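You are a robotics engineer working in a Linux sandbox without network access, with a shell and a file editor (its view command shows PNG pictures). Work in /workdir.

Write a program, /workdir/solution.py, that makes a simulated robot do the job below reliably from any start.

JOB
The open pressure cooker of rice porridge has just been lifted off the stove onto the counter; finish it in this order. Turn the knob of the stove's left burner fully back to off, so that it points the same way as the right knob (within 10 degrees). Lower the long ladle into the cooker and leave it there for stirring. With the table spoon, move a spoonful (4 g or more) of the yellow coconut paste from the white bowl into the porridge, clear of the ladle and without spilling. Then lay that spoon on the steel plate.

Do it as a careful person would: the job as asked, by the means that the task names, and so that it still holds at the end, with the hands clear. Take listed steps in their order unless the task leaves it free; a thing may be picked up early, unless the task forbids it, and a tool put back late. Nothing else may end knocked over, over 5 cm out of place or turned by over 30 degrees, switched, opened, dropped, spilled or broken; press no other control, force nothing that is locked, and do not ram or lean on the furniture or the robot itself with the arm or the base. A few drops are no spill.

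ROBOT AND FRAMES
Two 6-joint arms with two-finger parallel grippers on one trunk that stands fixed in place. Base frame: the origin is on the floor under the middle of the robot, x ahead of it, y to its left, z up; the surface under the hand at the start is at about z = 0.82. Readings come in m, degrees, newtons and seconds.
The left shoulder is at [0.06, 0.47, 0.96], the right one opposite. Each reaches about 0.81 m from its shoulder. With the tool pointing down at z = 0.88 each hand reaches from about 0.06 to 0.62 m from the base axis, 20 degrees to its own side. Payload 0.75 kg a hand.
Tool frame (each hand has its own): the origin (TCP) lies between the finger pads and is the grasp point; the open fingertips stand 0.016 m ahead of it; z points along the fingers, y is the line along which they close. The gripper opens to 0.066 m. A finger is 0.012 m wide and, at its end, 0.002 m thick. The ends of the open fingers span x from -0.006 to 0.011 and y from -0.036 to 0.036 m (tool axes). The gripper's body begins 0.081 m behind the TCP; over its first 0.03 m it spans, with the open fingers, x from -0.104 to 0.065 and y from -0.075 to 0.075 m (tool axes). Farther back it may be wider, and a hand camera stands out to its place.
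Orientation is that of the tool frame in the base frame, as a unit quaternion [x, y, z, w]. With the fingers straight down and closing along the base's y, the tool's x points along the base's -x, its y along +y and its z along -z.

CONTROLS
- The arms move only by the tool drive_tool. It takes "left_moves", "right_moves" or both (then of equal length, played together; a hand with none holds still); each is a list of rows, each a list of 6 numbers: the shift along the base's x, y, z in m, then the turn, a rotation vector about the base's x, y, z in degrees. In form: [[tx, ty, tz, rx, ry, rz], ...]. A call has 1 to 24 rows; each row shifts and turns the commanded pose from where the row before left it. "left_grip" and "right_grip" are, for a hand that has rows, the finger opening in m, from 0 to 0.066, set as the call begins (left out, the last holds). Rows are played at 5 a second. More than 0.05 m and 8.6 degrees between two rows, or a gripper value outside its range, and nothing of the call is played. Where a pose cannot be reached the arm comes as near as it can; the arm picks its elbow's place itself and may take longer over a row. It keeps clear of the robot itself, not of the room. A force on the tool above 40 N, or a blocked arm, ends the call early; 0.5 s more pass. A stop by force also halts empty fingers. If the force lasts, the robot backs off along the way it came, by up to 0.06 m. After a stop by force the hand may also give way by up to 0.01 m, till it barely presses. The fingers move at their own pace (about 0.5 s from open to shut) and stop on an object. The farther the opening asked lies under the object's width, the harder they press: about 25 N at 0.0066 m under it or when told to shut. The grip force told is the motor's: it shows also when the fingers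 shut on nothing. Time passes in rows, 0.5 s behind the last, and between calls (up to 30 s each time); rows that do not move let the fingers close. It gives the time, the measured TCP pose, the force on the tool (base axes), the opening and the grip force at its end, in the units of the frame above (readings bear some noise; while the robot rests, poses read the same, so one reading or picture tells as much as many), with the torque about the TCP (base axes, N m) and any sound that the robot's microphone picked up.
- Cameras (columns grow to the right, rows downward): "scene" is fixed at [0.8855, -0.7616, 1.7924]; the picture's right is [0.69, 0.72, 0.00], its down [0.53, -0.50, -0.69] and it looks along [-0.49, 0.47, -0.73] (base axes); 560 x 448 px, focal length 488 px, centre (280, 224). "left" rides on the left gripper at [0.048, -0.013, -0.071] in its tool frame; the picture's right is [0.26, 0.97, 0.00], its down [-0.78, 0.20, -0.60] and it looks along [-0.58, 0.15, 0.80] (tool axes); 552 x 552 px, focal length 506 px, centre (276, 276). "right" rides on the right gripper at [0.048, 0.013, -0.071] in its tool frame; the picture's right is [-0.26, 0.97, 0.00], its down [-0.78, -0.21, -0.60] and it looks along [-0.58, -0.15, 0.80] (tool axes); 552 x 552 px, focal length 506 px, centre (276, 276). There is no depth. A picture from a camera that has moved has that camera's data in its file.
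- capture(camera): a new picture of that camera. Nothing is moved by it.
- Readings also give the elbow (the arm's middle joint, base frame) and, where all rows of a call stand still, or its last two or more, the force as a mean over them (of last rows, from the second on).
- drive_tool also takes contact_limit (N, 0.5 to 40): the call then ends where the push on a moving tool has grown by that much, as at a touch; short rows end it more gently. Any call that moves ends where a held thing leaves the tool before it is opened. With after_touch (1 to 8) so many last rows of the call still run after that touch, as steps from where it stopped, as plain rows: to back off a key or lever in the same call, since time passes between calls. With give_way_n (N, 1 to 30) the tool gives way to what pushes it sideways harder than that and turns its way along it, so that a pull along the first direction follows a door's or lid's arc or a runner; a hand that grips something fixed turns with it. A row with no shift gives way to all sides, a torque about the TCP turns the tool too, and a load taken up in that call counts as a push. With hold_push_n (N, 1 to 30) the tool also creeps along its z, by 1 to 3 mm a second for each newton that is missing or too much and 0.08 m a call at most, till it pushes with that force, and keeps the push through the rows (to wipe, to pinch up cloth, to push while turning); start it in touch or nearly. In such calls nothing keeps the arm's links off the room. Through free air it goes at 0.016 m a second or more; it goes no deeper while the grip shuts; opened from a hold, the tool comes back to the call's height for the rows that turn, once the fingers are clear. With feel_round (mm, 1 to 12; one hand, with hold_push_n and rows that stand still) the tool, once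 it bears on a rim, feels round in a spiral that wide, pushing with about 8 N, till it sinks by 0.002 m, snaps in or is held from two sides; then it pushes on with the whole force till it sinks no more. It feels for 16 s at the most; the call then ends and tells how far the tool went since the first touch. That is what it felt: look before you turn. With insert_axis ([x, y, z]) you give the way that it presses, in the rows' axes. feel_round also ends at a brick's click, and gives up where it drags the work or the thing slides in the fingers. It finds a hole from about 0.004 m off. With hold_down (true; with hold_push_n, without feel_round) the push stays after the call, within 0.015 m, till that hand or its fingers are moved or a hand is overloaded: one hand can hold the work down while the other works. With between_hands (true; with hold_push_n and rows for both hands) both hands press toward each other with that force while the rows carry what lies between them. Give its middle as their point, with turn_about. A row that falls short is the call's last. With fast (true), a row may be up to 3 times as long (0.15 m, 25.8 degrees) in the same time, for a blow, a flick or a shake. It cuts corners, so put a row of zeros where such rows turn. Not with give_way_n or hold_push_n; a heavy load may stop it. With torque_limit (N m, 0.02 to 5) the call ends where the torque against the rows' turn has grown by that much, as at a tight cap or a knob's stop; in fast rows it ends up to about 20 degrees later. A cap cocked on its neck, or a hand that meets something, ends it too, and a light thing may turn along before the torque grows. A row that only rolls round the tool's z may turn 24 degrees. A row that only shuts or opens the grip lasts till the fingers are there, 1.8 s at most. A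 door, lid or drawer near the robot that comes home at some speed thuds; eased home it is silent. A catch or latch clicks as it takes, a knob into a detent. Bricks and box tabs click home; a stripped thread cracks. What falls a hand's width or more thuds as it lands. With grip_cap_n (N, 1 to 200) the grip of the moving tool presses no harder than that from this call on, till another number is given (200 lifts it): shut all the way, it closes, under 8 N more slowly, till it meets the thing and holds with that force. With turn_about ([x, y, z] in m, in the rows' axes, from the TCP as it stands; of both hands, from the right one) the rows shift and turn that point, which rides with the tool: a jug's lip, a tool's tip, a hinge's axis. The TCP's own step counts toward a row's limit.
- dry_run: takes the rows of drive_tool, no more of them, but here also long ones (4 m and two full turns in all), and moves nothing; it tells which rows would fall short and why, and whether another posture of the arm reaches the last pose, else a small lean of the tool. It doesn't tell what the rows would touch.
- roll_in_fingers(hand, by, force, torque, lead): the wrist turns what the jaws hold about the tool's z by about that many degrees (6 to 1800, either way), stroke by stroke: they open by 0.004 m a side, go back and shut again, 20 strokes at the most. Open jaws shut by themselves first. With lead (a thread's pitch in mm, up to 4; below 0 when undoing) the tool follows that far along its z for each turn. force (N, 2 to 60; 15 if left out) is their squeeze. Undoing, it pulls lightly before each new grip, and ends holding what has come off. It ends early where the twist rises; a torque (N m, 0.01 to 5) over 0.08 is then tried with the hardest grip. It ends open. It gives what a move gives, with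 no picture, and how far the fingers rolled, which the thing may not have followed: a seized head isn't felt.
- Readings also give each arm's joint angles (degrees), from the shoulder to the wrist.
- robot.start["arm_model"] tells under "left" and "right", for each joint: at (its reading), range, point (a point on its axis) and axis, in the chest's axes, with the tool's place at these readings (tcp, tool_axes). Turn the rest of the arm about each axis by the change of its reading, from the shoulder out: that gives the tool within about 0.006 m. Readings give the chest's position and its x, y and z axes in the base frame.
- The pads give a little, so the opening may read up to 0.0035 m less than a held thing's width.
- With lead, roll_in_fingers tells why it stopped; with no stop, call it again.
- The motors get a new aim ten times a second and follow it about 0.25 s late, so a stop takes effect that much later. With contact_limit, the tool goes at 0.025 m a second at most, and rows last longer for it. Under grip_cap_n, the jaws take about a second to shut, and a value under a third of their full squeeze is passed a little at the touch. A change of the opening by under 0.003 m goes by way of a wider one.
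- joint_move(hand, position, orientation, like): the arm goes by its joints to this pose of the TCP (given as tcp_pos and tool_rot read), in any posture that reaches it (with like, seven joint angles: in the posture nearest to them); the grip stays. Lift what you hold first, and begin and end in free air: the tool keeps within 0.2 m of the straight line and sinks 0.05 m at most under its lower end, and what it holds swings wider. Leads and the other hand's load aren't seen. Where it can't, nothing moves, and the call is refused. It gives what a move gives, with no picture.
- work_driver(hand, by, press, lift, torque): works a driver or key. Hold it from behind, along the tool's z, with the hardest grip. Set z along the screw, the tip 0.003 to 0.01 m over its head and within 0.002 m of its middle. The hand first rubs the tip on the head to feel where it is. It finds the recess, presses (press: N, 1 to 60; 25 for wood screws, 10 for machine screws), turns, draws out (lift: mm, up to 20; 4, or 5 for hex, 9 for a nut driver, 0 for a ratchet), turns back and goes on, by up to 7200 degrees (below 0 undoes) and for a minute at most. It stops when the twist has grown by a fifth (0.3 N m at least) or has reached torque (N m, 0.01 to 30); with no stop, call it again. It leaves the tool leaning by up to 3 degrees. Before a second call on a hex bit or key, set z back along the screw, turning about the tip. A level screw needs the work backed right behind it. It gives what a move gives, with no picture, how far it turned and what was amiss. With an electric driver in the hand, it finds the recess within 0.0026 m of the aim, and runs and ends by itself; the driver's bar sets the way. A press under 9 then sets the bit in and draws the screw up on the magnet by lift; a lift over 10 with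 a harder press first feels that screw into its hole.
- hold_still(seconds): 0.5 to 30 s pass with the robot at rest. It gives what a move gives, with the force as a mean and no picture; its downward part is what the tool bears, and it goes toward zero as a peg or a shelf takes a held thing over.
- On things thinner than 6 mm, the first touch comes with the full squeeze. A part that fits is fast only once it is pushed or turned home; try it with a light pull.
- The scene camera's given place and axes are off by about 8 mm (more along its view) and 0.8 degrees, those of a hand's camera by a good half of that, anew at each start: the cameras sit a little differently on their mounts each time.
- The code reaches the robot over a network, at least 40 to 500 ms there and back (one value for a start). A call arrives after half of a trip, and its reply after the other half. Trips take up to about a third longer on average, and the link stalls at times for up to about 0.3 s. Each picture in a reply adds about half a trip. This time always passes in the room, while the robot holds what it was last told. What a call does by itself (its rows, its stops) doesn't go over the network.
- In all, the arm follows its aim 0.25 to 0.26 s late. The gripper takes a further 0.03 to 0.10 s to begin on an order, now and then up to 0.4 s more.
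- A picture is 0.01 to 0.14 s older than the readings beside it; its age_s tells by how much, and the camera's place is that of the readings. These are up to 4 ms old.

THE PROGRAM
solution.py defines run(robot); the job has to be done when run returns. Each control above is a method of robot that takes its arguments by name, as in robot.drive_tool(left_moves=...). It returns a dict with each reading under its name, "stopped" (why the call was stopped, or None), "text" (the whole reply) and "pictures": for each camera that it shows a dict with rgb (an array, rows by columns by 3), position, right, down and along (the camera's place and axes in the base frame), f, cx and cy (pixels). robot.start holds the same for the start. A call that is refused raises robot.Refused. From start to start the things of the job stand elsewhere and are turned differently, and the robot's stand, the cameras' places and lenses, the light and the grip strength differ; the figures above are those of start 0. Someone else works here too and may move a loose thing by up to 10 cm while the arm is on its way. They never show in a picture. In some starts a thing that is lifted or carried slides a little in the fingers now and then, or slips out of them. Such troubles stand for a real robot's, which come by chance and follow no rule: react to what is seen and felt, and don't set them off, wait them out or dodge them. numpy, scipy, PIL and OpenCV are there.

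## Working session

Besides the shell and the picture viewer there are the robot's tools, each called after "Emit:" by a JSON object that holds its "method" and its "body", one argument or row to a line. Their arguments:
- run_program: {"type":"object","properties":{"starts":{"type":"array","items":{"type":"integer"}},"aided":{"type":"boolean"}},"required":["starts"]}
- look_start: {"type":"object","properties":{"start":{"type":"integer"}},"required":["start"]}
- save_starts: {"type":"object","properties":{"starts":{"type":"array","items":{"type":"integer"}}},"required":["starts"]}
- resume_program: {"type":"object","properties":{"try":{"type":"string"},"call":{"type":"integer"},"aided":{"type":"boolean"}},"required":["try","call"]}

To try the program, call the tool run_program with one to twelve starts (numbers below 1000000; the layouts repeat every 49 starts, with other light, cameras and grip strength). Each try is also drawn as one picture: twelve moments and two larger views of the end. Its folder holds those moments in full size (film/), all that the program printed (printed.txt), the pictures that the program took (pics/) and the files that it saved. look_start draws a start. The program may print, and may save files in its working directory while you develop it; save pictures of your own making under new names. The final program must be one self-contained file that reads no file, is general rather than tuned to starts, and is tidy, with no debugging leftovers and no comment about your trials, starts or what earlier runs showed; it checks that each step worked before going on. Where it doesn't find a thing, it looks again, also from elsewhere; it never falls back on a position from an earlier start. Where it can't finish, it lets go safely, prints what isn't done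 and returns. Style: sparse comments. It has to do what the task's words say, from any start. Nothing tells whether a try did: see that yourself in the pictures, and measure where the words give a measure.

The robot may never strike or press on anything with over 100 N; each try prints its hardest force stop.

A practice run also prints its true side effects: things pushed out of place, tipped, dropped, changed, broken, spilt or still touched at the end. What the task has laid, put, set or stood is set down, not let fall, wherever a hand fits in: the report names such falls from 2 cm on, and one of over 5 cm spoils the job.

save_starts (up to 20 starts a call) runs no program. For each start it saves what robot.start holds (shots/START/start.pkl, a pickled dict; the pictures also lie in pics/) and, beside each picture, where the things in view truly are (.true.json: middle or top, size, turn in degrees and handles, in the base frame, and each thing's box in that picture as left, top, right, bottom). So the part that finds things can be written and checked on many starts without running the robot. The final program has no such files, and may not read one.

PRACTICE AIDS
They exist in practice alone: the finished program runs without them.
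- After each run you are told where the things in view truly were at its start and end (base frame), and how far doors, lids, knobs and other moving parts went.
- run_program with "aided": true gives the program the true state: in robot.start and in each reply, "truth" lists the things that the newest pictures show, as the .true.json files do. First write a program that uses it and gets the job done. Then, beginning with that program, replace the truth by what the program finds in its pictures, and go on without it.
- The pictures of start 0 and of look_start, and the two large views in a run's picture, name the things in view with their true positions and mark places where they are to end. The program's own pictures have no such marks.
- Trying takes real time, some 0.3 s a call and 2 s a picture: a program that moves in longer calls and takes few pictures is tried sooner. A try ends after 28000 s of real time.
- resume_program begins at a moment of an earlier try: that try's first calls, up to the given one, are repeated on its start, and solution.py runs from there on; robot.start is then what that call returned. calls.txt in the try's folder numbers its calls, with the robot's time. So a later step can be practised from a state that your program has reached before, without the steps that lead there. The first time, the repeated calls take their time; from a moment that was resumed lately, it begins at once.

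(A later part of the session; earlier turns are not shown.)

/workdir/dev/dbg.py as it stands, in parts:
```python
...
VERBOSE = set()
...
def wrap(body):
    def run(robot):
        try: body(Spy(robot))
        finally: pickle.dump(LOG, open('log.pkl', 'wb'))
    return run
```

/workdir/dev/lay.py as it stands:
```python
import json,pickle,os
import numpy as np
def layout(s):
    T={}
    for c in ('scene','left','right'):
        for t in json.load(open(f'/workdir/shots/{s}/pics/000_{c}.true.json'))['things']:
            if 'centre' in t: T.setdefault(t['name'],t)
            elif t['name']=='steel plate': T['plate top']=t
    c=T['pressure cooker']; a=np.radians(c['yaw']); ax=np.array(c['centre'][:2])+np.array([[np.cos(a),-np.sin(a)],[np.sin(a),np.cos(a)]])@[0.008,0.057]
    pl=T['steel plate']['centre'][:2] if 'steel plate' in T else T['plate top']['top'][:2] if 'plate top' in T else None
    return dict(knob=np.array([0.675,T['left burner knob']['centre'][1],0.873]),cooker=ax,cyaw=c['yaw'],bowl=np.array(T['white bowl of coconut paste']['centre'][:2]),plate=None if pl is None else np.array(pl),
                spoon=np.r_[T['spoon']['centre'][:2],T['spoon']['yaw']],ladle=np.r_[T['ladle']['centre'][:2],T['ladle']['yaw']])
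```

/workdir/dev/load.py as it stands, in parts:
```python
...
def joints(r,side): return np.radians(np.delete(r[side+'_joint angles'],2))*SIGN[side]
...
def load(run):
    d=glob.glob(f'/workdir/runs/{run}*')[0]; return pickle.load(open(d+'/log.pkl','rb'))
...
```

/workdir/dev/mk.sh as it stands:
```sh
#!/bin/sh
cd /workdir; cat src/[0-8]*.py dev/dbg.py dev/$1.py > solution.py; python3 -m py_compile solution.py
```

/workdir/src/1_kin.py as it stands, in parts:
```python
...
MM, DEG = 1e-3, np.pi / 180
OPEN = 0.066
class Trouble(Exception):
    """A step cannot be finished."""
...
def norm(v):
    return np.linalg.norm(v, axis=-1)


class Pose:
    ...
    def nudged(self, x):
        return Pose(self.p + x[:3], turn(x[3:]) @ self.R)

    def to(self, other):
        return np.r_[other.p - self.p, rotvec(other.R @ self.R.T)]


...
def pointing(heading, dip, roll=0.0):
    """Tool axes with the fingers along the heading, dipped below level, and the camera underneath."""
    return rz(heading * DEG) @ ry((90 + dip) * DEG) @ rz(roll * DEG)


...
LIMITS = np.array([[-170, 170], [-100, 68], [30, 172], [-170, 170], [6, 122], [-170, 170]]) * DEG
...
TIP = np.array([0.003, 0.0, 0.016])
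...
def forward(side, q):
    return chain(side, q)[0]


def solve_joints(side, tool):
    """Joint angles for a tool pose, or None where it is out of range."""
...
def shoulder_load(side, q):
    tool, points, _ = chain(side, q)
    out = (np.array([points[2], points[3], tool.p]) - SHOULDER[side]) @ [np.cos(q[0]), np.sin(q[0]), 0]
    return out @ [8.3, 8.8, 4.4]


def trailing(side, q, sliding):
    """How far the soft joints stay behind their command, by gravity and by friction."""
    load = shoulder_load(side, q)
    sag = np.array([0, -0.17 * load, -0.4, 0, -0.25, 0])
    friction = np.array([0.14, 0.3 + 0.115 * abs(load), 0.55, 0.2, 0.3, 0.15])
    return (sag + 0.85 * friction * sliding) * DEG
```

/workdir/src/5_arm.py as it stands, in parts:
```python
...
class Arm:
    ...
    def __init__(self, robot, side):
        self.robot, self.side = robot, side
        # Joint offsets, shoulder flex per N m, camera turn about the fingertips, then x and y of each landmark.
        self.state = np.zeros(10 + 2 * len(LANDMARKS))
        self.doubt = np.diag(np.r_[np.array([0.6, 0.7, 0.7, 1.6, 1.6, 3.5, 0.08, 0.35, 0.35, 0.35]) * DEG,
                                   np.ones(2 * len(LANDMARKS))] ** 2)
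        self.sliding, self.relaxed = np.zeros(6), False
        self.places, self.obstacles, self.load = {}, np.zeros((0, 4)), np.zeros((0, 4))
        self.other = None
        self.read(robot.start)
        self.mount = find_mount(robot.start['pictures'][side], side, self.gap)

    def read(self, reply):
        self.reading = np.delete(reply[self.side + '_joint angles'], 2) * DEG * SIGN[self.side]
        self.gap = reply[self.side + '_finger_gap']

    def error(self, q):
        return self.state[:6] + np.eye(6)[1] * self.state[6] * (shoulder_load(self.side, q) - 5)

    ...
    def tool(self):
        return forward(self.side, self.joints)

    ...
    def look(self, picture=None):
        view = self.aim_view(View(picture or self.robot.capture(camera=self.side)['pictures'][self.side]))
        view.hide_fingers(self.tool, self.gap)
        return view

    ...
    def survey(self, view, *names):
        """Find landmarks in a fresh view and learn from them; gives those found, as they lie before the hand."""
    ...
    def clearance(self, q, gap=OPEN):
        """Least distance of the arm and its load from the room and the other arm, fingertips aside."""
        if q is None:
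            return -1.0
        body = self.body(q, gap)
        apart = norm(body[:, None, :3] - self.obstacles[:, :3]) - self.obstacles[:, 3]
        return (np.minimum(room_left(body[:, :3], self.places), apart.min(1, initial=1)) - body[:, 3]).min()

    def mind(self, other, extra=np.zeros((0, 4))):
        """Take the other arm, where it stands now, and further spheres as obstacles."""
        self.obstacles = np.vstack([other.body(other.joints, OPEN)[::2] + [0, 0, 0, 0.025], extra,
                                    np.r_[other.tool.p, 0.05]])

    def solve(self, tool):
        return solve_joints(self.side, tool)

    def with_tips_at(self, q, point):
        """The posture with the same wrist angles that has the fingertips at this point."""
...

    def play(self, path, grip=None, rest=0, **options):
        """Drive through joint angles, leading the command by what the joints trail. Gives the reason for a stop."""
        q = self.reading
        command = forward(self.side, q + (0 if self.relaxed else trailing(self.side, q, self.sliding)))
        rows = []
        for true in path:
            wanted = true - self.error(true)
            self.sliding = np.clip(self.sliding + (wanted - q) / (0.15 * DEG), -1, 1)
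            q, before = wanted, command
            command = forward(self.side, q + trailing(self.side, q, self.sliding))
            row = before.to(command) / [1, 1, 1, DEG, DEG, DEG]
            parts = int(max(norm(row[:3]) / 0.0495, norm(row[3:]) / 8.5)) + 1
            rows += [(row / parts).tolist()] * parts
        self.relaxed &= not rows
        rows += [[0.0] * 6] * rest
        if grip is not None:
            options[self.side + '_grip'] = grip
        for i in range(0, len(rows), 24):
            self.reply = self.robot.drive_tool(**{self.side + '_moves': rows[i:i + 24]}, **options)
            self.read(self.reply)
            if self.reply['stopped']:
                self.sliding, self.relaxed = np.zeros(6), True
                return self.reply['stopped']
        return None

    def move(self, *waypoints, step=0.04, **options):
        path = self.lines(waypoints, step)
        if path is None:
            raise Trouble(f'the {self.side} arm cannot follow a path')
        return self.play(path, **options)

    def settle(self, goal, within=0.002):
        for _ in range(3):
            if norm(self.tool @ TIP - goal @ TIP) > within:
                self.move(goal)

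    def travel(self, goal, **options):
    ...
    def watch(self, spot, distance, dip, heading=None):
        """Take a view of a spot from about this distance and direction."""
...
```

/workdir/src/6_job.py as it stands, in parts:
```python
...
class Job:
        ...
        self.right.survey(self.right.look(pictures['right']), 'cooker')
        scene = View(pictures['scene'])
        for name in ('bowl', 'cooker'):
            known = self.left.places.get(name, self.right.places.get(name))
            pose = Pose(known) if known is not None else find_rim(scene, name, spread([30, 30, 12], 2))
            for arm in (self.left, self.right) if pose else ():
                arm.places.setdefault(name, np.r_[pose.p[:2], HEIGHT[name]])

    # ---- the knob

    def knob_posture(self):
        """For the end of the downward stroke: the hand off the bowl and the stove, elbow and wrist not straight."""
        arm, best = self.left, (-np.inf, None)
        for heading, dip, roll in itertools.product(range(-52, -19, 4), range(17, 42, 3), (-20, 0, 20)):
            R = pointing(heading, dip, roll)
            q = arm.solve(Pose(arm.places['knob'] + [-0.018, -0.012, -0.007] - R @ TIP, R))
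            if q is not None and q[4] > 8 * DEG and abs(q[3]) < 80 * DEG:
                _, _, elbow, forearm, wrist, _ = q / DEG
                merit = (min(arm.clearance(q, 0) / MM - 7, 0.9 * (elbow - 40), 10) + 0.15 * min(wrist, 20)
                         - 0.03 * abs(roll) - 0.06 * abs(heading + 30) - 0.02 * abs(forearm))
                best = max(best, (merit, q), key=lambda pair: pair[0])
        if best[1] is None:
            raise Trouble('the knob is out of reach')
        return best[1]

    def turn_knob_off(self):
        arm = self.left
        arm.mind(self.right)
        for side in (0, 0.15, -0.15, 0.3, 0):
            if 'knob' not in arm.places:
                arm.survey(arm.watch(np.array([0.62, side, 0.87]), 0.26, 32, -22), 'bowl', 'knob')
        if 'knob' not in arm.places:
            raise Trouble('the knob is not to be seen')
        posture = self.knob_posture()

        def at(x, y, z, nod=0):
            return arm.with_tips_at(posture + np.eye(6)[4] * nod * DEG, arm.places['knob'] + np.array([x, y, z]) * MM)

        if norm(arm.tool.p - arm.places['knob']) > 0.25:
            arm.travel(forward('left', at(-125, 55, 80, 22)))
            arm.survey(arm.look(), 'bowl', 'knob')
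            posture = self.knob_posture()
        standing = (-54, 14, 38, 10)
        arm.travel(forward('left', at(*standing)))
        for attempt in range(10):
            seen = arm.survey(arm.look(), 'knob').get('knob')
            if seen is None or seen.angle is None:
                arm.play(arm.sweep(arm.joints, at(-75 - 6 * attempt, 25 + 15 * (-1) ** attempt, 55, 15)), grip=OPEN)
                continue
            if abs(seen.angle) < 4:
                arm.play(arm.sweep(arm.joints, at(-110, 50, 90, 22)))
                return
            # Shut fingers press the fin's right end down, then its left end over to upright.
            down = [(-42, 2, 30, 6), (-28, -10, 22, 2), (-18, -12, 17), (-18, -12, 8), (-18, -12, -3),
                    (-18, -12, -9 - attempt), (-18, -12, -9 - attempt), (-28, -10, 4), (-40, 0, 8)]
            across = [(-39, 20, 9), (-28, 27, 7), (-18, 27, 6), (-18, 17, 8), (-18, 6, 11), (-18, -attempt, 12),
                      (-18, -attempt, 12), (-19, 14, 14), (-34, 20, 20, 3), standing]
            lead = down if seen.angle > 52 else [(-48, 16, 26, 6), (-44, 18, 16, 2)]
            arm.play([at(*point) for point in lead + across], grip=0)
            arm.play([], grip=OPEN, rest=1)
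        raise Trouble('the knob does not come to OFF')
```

View /workdir/dev/m0.png

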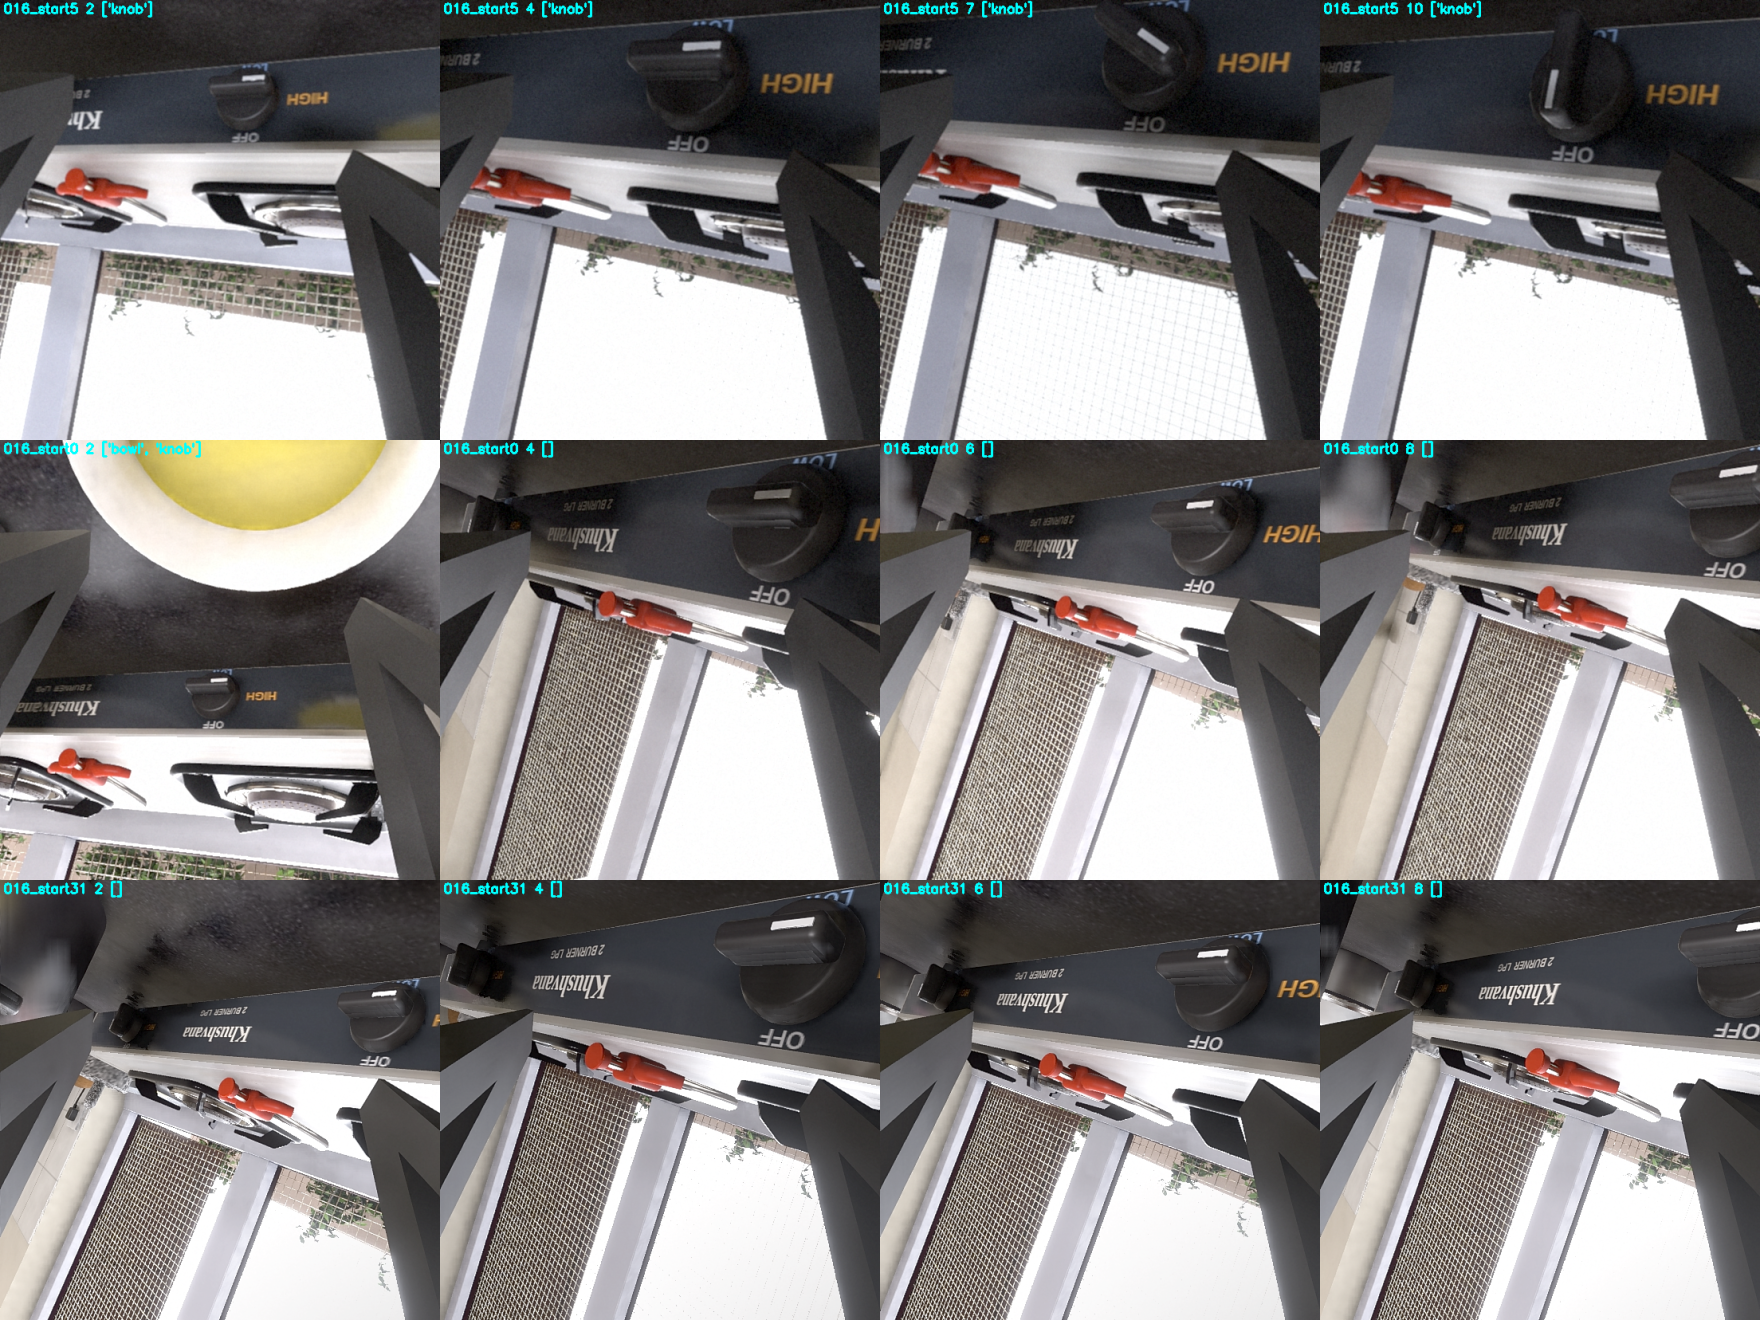

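```bash
cd /workdir/dev; cat > t6.py <<'E'
exec(open('/workdir/dev/load.py').read())
for run in sys.argv[1:]:
  prev={}
  L=load(run)
  for s in ('left','right'): prev[s]=joints(L[0][2],s)
  for i,(n,k,r) in enumerate(L):
    if 'wanted' in r:
        side,w,sl=r['wanted']; q=joints(r,side)
        print(run[-7:],i,len(k[side+'_moves']),'dq',(w-prev[side])/DEG,'err',(q-w)/DEG,'load %.1f'%shoulder_load(side,q))
    for s in prev:
        if s+'_joint angles' in r: prev[s]=joints(r,s)
E
python3 t6.py 016_start5 016_start0 016_start31
```

```text
_start5 1 10 dq [ 16.38  12.39  25.96  18.41 -81.08  42.19] err [-0.38  0.11 -0.06  1.39  0.58 -1.69] load 8.7
_start5 3 5 dq [  4.93  15.41 -15.82 -10.93  -8.78  13.36] err [ 0.47  0.69 -0.78 -1.27 -0.02  1.64] load 10.0
_start5 5 19 dq [-0.35 -0.2   0.14  1.24  0.05 -1.56] err [-0.25 -0.4  -0.24  0.66 -0.65 -0.64] load 10.0
_start5 8 19 dq [ 0.38  0.61 -0.03 -0.98 -0.15  0.94] err [ 0.02  0.89 -0.87  0.08 -0.35 -0.34] load 10.1
_start5 11 3 dq [ -1.17 -14.84  11.32   0.17  11.65  -0.3 ] err [ 0.07 -0.26  0.58 -0.17 -0.45 -0.1 ] load 8.9
_start0 1 14 dq [-45.07  52.19 -27.11   1.11 -49.16 -17.5 ] err [ 0.07 -0.09  0.01 -0.11  0.56 -0.  ] load 8.9
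_start0 3 8 dq [ 11.29  20.94 -13.69 -56.18 -31.98  73.04] err [-0.19  0.66 -1.11  1.28  0.08 -1.14] load 10.5
_start0 5 2 dq [ 2.04 -7.91  9.59 -1.28  4.92  1.14] err [-0.04 -0.09  1.01 -1.32 -0.62  1.56] load 10.0
_start0 7 1 dq [-2.25  3.35 -6.17  1.32  0.62 -1.56] err [ 0.05 -0.55  0.17  0.08  0.18 -0.14] load 10.2
_start0 9 1 dq [ 1.72 -4.59  7.94 -0.08 -0.18  0.14] err [-0.02  0.59 -0.44  0.38  0.18 -0.24] load 9.9
_start0 11 1 dq [-2.3   2.59 -4.56 -0.38 -0.18  0.24] err [ 0.1  -0.49  0.26 -0.02 -0.22  0.06] load 10.1
_start0 13 1 dq [ 1.68 -4.48  7.54  0.02  0.22 -0.06] err [-0.08  0.58 -0.34 -0.12  0.08  0.06] load 9.8
_start0 15 1 dq [-2.26  2.54 -4.54  0.12 -0.08 -0.06] err [ 0.16 -0.74  0.34  0.08  0.18 -0.14] load 9.9
_start0 17 1 dq [ 1.62 -4.09  7.21 -0.08 -0.18  0.14] err [-0.22  0.79 -0.41 -0.02 -0.12  0.06] load 9.6
_start0 19 1 dq [-2.14  2.28 -4.38  0.02  0.12 -0.06] err [ 0.24 -0.68  0.68 -0.42 -0.22  0.46] load 9.8
_start0 21 1 dq [ 1.55 -4.04  6.66  0.42  0.22 -0.46] err [-0.05  0.94 -1.06  0.58  0.38 -0.84] load 9.5
_start0 23 1 dq [-2.33  2.1  -3.65 -0.58 -0.38  0.84] err [ 0.13 -0.8   0.55 -0.22  0.08  0.26] load 9.7
start31 1 15 dq [ 29.44  11.26  29.52 -41.65 -73.34 112.95] err [-0.24 -0.26  0.78  1.15 -0.86 -1.05] load 9.0
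start31 3 3 dq [ -1.65  15.61 -16.94  -1.15 -11.14   1.05] err [ 0.05 -0.11 -0.06 -0.05  0.14  0.45] load 10.2
start31 5 2 dq [ 1.74 -6.51  7.32  0.05  4.86 -0.45] err [-0.14  0.51 -0.32 -0.25 -0.36 -0.05] load 9.8
start31 7 1 dq [-2.24  2.38 -4.26  0.25  0.36  0.05] err [ 0.04 -0.38  0.26  0.05  0.04  0.15] load 10.0
start31 9 1 dq [ 1.81 -4.29  7.11 -0.05 -0.04 -0.15] err [ 0.09  0.49 -0.21 -0.35  0.24  0.45] load 9.6
start31 11 1 dq [-2.49  2.36 -4.27  0.35 -0.24 -0.45] err [-0.11 -0.86  0.87  0.35 -0.66 -0.35] load 9.8
start31 13 1 dq [ 1.97 -3.7   6.28 -0.35  0.66  0.35] err [ 0.03  0.8  -0.78 -0.45  0.54  0.35] load 9.5
start31 15 1 dq [-2.45  2.02 -3.63  0.45 -0.54 -0.35] err [ 0.05 -0.82  1.03 -0.05 -0.56  0.05] load 9.7
start31 17 1 dq [ 1.81 -3.64  5.93  0.05  0.56 -0.05] err [-0.01  0.64 -0.93  0.55  0.64 -0.65] load 9.4
start31 19 1 dq [-2.44  2.15 -3.41 -0.55 -0.64  0.65] err [ 0.04 -0.65  0.91 -0.75 -0.56  0.75] load 9.5
start31 21 1 dq [ 1.84 -3.73  5.89  0.75  0.56 -0.75] err [-0.14  0.63 -0.49 -0.05  0.04  0.25] load 9.2
start31 23 1 dq [-2.33  2.15 -3.82  0.05 -0.04 -0.25] err [ 0.13 -0.55  0.62  0.15  0.14 -0.25] load 9.4
```

```bash
cd /workdir/dev; cat > t7.py <<'E'
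exec(open('/workdir/dev/load.py').read())
LIMITS[4,0]=0; LIMITS[2,0]=0
for run in sys.argv[1:]:
  L=load(run); side='left'; q=joints(L[0][2],side); print('start',L[0][2]['left_tcp_pos'],L[0][2]['left_tool_rot'],q/DEG)
  C=forward(side,q+trailing(side,q,0)); qc=solve_joints(side,C)
  for i,(n,k,r) in enumerate(L):
    if side+'_moves' in k:
        last=0
        for row in k[side+'_moves']:
            C=C.nudged(np.array(row)*[1,1,1,DEG,DEG,DEG]); p=qc; qc=solve_joints(side,C); last=qc-p
        q=joints(r,side); sag=trailing(side,q,0); fr=(trailing(side,q,1)-sag)/0.85
        print(run[-7:],i,len(k[side+'_moves']),'last',last/DEG,'cmd-q-sag',(qc-q-sag)/DEG,'fr2 %.2f'%(fr[1]/DEG))
E
python3 t7.py 016_start5 016_start0 016_start31; cat e9.py xarm.py | head -80
```

```text
start [0.2694, 0.108, 1.1459] [0.0, 1.0, 0.006, -0.003] [-60.   16.9  50.4  -0.  113.5 -59.9]
_start5 1 10 last [ 1.64  1.23  2.6   1.84 -8.11  4.22] cmd-q-sag [ 0.5   1.    0.53 -1.22 -0.83  1.82] fr2 1.30
_start5 3 5 last [ 0.    1.29  2.49  0.69 -3.76 -0.79] cmd-q-sag [-0.    0.55  1.17 -0.74 -0.58  0.68] fr2 1.45
_start5 5 19 last [-1.68 -2.82 -1.28  0.32  7.05 -0.35] cmd-q-sag [ 0.   -1.48  0.43 -1.35  0.62  1.29] fr2 1.45
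_start5 6 1 last [0. 0. 0. 0. 0. 0.] cmd-q-sag [ 0.1  -1.38  0.33 -1.65 -0.18  1.59] fr2 1.45
_start5 8 19 last [-1.67 -2.9  -1.07  0.76  6.97 -0.81] cmd-q-sag [ 0.09 -2.25  1.21 -2.11  0.19  2.23] fr2 1.46
_start5 9 1 last [0. 0. 0. 0. 0. 0.] cmd-q-sag [ 0.09 -2.25  1.21 -1.81 -0.51  1.63] fr2 1.46
_start5 11 3 last [-0.39 -4.81  3.66  0.23  3.96 -0.31] cmd-q-sag [ 0.03 -1.76  1.09 -0.99  0.21  0.97] fr2 1.32
start [0.3004, 0.4697, 1.1583] [-0.001, 1.0, 0.001, -0.003] [ -0.1 -19.3  90.7   0.1 108.9  -0.1]
_start0 1 14 last [-3.22  3.7  -1.94  0.08 -3.51 -1.25] cmd-q-sag [-0.19  1.21 -0.48  0.28 -0.82 -0.13] fr2 1.32
_start0 3 8 last [ 1.41  2.66 -1.82 -7.11 -3.91  9.21] cmd-q-sag [ 0.26  1.05  0.12 -2.24 -0.51  2.03] fr2 1.51
_start0 5 2 last [ 1.05 -4.85  4.53  0.15  2.97 -0.3 ] cmd-q-sag [ 0.32 -1.35 -0.05 -0.51  0.68  0.04] fr2 1.45
_start0 7 1 last [-2.49  5.79 -7.09  1.62  0.61 -1.78] cmd-q-sag [ 0.02  1.69 -1.14 -0.29  0.49 -0.04] fr2 1.48
_start0 9 1 last [ 1.96 -7.06  9.01 -0.27 -0.52  0.38] cmd-q-sag [ 0.28 -1.43  0.37 -0.86 -0.03  0.44] fr2 1.44
_start0 11 1 last [-2.54  5.01 -5.45 -0.67 -0.4   0.43] cmd-q-sag [-0.06  1.51 -0.78 -1.13 -0.03  0.57] fr2 1.46
_start0 13 1 last [ 1.91 -6.9   8.57 -0.01  0.57 -0.04] cmd-q-sag [ 0.25 -1.56  0.59 -1.04  0.24  0.53] fr2 1.42
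_start0 15 1 last [-2.5   4.92 -5.41  0.2  -0.23 -0.04] cmd-q-sag [-0.15  1.59 -0.62 -1.05 -0.1   0.68] fr2 1.44
_start0 17 1 last [ 1.85 -6.49  8.24 -0.26 -0.46  0.34] cmd-q-sag [ 0.3  -1.65  0.82 -1.21 -0.25  0.82] fr2 1.41
_start0 19 1 last [-2.38  4.63 -5.23 -0.02  0.29 -0.04] cmd-q-sag [-0.18  1.41 -0.7  -0.83  0.14  0.38] fr2 1.43
_start0 21 1 last [ 1.78 -6.4   7.67  0.63  0.49 -0.61] cmd-q-sag [ 0.09 -1.94  1.37 -1.2   0.03  1.06] fr2 1.39
_start0 23 1 last [-2.58  4.43 -4.51 -1.04 -0.91  1.23] cmd-q-sag [-0.29  1.21 -0.03 -1.43 -0.58  1.19] fr2 1.41
start [0.2768, 0.0886, 1.1462] [0.0, 1.0, 0.005, -0.003] [-60.4  23.   40.6  -0.  117.  -60.3]
start31 1 15 last [ 1.96  0.75  1.97 -2.78 -4.89  7.53] cmd-q-sag [ 0.36  1.39 -0.31 -1.32  0.6   1.17] fr2 1.34
start31 3 3 last [-0.55  5.21 -5.73 -0.43 -3.67  0.42] cmd-q-sag [ 0.06  1.72 -1.43 -1.4   0.58  0.93] fr2 1.48
start31 5 2 last [ 1.01 -4.25  3.71  0.33  2.86 -0.69] cmd-q-sag [ 0.44 -1.3  -0.03 -1.04  1.36  0.64] fr2 1.43
start31 7 1 last [-2.49  4.79 -5.19  0.54  0.35  0.07] cmd-q-sag [ 0.15  1.52 -1.22 -0.8   1.31  0.51] fr2 1.45
start31 9 1 last [ 2.06 -6.7   8.16 -0.17 -0.16 -0.11] cmd-q-sag [ 0.32 -1.44  0.04 -0.57  0.95  0.11] fr2 1.41
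start31 11 1 last [-2.73  4.73 -5.18  0.38 -0.68 -0.41] cmd-q-sag [ 0.19  1.82 -1.74 -0.89  1.17  0.49] fr2 1.43
start31 13 1 last [ 2.21 -6.09  7.37 -0.72  1.08  0.65] cmd-q-sag [ 0.4  -1.43  0.13 -0.82  1.05  0.45] fr2 1.39
start31 15 1 last [-2.7   4.35 -4.51  0.74 -1.08 -0.55] cmd-q-sag [ 0.1   1.75 -1.78 -0.48  1.07  0.2 ] fr2 1.41
start31 17 1 last [ 2.05 -6.    7.01 -0.01  1.    0.02] cmd-q-sag [ 0.35 -1.31  0.23 -1.09  0.87  0.92] fr2 1.38
start31 19 1 last [-2.68  4.48 -4.34 -0.91 -1.15  0.93] cmd-q-sag [ 0.07  1.7  -1.61 -0.7   0.92  0.46] fr2 1.39
start31 21 1 last [ 2.08 -6.06  6.95  1.    1.   -0.91] cmd-q-sag [ 0.45 -1.31 -0.06 -0.4   1.32  0.05] fr2 1.36
start31 23 1 last [-2.58  4.43 -4.72  0.03 -0.14 -0.24] cmd-q-sag [ 0.06  1.55 -1.57 -0.56  1.08  0.31] fr2 1.38
def run(robot):
    r = robot.drive_tool(left_moves=[[-0.006,0.010,0,0,0,0],[-0.01,0.008,0.003,0,0,0],[-0.02,0.01,0.01,0,0,0],[-0.03,0.02,0.03,0,0,0]])
    print(thing(r,'left burner knob')['now'], r['t'])
    robot.hold_still(seconds=15)
import pickle
LOG = []
class Arm:
    def __init__(s, robot, side, offset=np.zeros(6)):
        s.robot, s.side, s.offset = robot, side, np.radians(offset)
        s.read(robot.start)
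    def read(s, r):
        a = s.side; s.reply = r
        s.rp, s.rR = np.array(r[a+'_tcp_pos']), Rot.from_quat(r[a+'_tool_rot']).as_matrix()
        q = joints(r, a); s.q = q
        p0, R0 = fk(a, q); p1, R1 = fk(a, q + s.offset)
        s.p, s.R = s.rp + p1 - p0, R1 @ R0.T @ s.rR
        s.gap, s.force = r[a+'_finger_gap'], np.array(r[a+'_force'])
    def play(s, qs, grip=None, wait=0, quiet=False, **k):
        p, R = s.rp, s.rR; rows = []
        for q in qs:
            p1, R1 = fk(s.side, q)
            rows.append([float(v) for v in np.r_[p1 - p, np.degrees(rotvec(R1 @ R.T))]]); p, R = p1, R1
        rows += [[0.0]*6]*wait
        if grip is not None: k[s.side+'_grip'] = grip
        for i in range(0, len(rows), 24):
            r = s.robot.drive_tool(**{s.side+'_moves': rows[i:i+24]}, **k)
            s.read(r)
            extra = [l for l in r['text'].split('\n') if not l.startswith(('left','right','t:','chest'))]
            if extra: print('   !!', extra)
            if r['stopped']: break
        return r
    def line(s, *way, step=0.03, ang=7, **k):
        p, R, q, qs = s.p, s.R, s.q + s.offset, []
        for p1, R1 in way:
            n = int(max(1, np.ceil(np.linalg.norm(p1-p)/step), np.ceil(np.degrees(np.linalg.norm(rotvec(R1@R.T)))/ang)))
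            for pp, RR in blend(p, R, np.array(p1), R1, n):
                q = ik(s.side, pp, RR, q)
                assert q is not None and (q > LIMITS[:,0]).all() and (q < LIMITS[:,1]).all(), (pp, q)
                qs.append(q - s.offset)
            p, R = np.array(p1), R1
        return s.play(qs, **k)
    def swing(s, p, R, **k):
        q1 = ik(s.side, np.array(p), R) - s.offset
        for n in range(1, 200):
            qs = np.linspace(s.q, q1, n+1); P = [fk(s.side, q) for q in qs]
            if all(np.linalg.norm(a[0]-b[0]) < 0.04 and np.linalg.norm(rotvec(a[1]@b[1].T)) < 0.135 for a, b in zip(P, P[1:])): break
        return s.play(qs[1:], **k)
    def settle(s, p, R, tol=0.002, n=3):
        for i in range(n):
            if np.linalg.norm(s.p-p) < tol: break
            s.line((np.array(p), R))
    def still(s, n=1, **k): return s.play([], wait=n, **k)
    def show(s, tag):
        z = s.R[:,2]
        print(f"{tag} t={s.reply['t']} p={s.p.round(4)} yaw={np.degrees(np.arctan2(z[1],z[0])):.0f} pitch={np.degrees(-np.arcsin(z[2])):.1f} F={s.force} gap={s.gap} gf={s.reply[s.side+'_gripper_force']} q={np.degrees(s.q).round(0)}")
def pic(robot, c, arms=()):
    r = robot.capture(camera=c); LOG.append(dict(c=c, r=r, arms={a.side: (a.q, a.p, a.R, a.gap) for a in arms}))
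    pickle.dump(LOG, open('log.pkl', 'wb')); return r
def thing(r, name): return [t for t in r['truth'] if t['name'] == name and 'centre' in t][0]
def tell(r, *names):
    for t in r['truth']:
        if t['name'] in names: print('     ', {k: v for k, v in t.items() if k not in ('size','box','axis','shut_open','moves','pivot')})
def look_pose(side, eye, at, yaw_up=None):
    mount = np.array([0.048, -0.013 if side == 'left' else 0.013, -0.071]); sg = 1 if side == 'left' else -1
    C = Rot.from_matrix(np.array([[0.26*sg,0.97,0],[-0.78,0.2*sg,-0.6],[-0.58,0.15*sg,0.8]]).T).as_matrix()
    d = np.array(at, float)-eye; d /= np.linalg.norm(d)
    yaw = np.degrees(np.arctan2(d[1], d[0])); pitch = np.degrees(-np.arcsin(d[2]))
    R = frame(yaw, pitch+36); a = R @ C[:,2]; w = np.cross(a, d); R = turn(w/np.linalg.norm(w)*np.arccos(a@d)) @ R
    return eye - R @ mount, R
np.set_printoptions(suppress=True, linewidth=200)
```

```bash
cd /workdir; python3 - <<'E'
s=open('src/1_kin.py').read()
s=s.replace("friction = np.array([0.14, 0.3 + 0.115 * abs(load), 0.55, 0.2, 0.3, 0.15])\n    return (sag + 0.85 * friction * sliding) * DEG",
"friction = np.array([0.14, 0.28 + 0.105 * abs(load), 0.52, 0.06, 0.15, 0.06])\n    return (sag + friction * sliding) * DEG")
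open('src/1_kin.py','w').write(s)
s=open('src/5_arm.py').read()
s=s.replace("self.sliding, self.relaxed = np.zeros(6), False\n","self.sliding, self.trust = np.zeros(6), 0.8\n")
s=s.replace("        self.other = None\n        self.read(robot.start)\n","        self.read(robot.start)\n        self.command = self.holding()\n")
a=s.index("    def play(self"); b=s.index("    def move(self")
s=s[:a]+'''    def holding(self):
        """The command that would hold the arm where it reads."""
        return forward(self.side, self.reading + trailing(self.side, self.reading, self.sliding))

    def play(self, path, grip=None, rest=0, free=True, **options):
        """Drive through joint angles, leading the command by what the joints trail. Gives the reason for a stop."""
        q, rows = self.reading, []
        for true in path:
            wanted = true - self.error(true)
            self.sliding = np.clip(self.sliding + (wanted - q) / (0.15 * DEG), -1, 1)
            q, before = wanted, self.command
            self.command = forward(self.side, q + trailing(self.side, q, self.sliding))
            row = before.to(self.command) / [1, 1, 1, DEG, DEG, DEG]
            parts = int(max(norm(row[:3]) / 0.0495, norm(row[3:]) / 8.5)) + 1
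            rows += [(row / parts).tolist()] * parts
        rows += [[0.0] * 6] * rest
        if grip is not None:
            options[self.side + '_grip'] = grip
        for i in range(0, len(rows), 24):
            self.reply = self.robot.drive_tool(**{self.side + '_moves': rows[i:i + 24]}, **options)
            self.read(self.reply)
            if self.reply['stopped']:
                self.sliding, self.command = np.zeros(6), forward(self.side, self.reading)
                return self.reply['stopped']
        if free and len(path):
            self.command = self.command.nudged(self.trust * self.command.to(self.holding()))
            self.trust = max(0.3, self.trust * 0.65)
        return None

'''+s[b:]
s=s.replace('''            if norm(self.tool @ TIP - goal @ TIP) > within:
                self.move(goal)''','''            if norm(self.tool @ TIP - goal @ TIP) > within:
                self.command = self.command.nudged(0.5 * self.command.to(self.holding()))
                self.move(goal)''')
open('src/5_arm.py','w').write(s)
s=open('src/6_job.py').read()
s=s[:s.index('    # ---- the knob')]+'''    # ---- the knob

    def knob_posture(self):
        """For the end of the downward stroke: the hand off the bowl and the stove, elbow and wrist not straight."""
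        arm, best = self.left, (-np.inf, None)
        for heading, dip, roll in itertools.product(range(-48, -15, 4), range(17, 42, 3), (-20, 0, 20)):
            R = pointing(heading, dip, roll)
            q = arm.solve(Pose(arm.places['knob'] + [-0.019, -0.016, -0.007] - R @ TIP, R))
            if q is not None and q[4] > 8 * DEG and abs(q[3]) < 80 * DEG:
                _, _, elbow, forearm, wrist, _ = q / DEG
                merit = (min(arm.clearance(q, 0) / MM - 7, 0.9 * (elbow - 40), 6) + 0.1 * min(wrist, 20)
                         + 0.15 * dip - 0.03 * abs(roll + 10) + 0.15 * heading - 0.01 * abs(forearm))
                best = max(best, (merit, q, heading, dip), key=lambda entry: entry[0])
        if best[1] is None:
            raise Trouble('the knob is out of reach')
        return best[1:]

    def turn_knob_off(self):
        arm = self.left
        arm.mind(self.right)
        for side in (0, 0.15, -0.15, 0.3, 0):
            if 'knob' not in arm.places:
                arm.survey(arm.watch(np.array([0.62, side, 0.87]), 0.26, 32, -22), 'bowl', 'knob')
        if 'knob' not in arm.places:
            raise Trouble('the knob is not to be seen')
        posture, heading, dip = self.knob_posture()

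        def at(*point):
            return arm.with_tips_at(posture, arm.places['knob'] + np.array(point) * MM)

        def looking(back, swing=0):
            R = pointing(swing - 30, min(dip + 8, 44) + 0.22 * back)
            return Pose(arm.places['knob'] + np.array([-54 - back, 20 + 0.5 * back, 38 + 0.6 * back]) * MM - R @ TIP, R)

        if norm(arm.tool.p - arm.places['knob']) > 0.25:
            arm.travel(looking(70))
            arm.survey(arm.look(), 'bowl', 'knob')
            posture, heading, dip = self.knob_posture()
        print(heading, dip, posture / DEG)
        arm.travel(looking(0))
        for attempt in range(10):
            seen = arm.survey(arm.look(), 'knob').get('knob')
            if seen is None or seen.angle is None:
                arm.travel(looking(15 + 8 * attempt, (0, 8, -8)[attempt % 3]), grip=OPEN)
                continue
            if abs(seen.angle) < 4:
                arm.travel(looking(60))
                return
            # Shut fingers press the fin's right end down, then its left end over to upright.
            y = -12 + 8 * np.tan(heading * DEG)
            down = [(-42, 4, 32), (-28, y + 3, 24), (-19, y, 17), (-19, y, 7), (-19, y, -4),
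                    (-19, y + 1, -11), (-19, y + 1, -11), (-30, y + 2, -2), (-41, 0, 5)]
            across = [(-40, 22, 5), (-28, 29, 4), (-18, 28, 3), (-18, 16, 6), (-18, 7, 11), (-18, -attempt, 13),
                      (-18, -attempt, 13), (-19, 14, 14), (-34, 22, 22)]
            lead = down if seen.angle > 52 else [(-50, 20, 28), (-46, 20, 16)]
            arm.play([at(*point) for point in lead], grip=0, free=False)
            arm.play([at(*point) for point in across] + [arm.solve(looking(0))], grip=0)
            arm.play([], grip=OPEN, rest=1)
        raise Trouble('the knob does not come to OFF')
'''
open('src/6_job.py','w').write(s)
E
cat > dev/x1.py <<'E'
VERBOSE |= {'see', 'move', 'knob'}
def body(robot):
    job = Job(robot)
    job.turn_knob_off()
run = wrap(body)
E
dev/mk.sh x1
```

```text
(no output)
```

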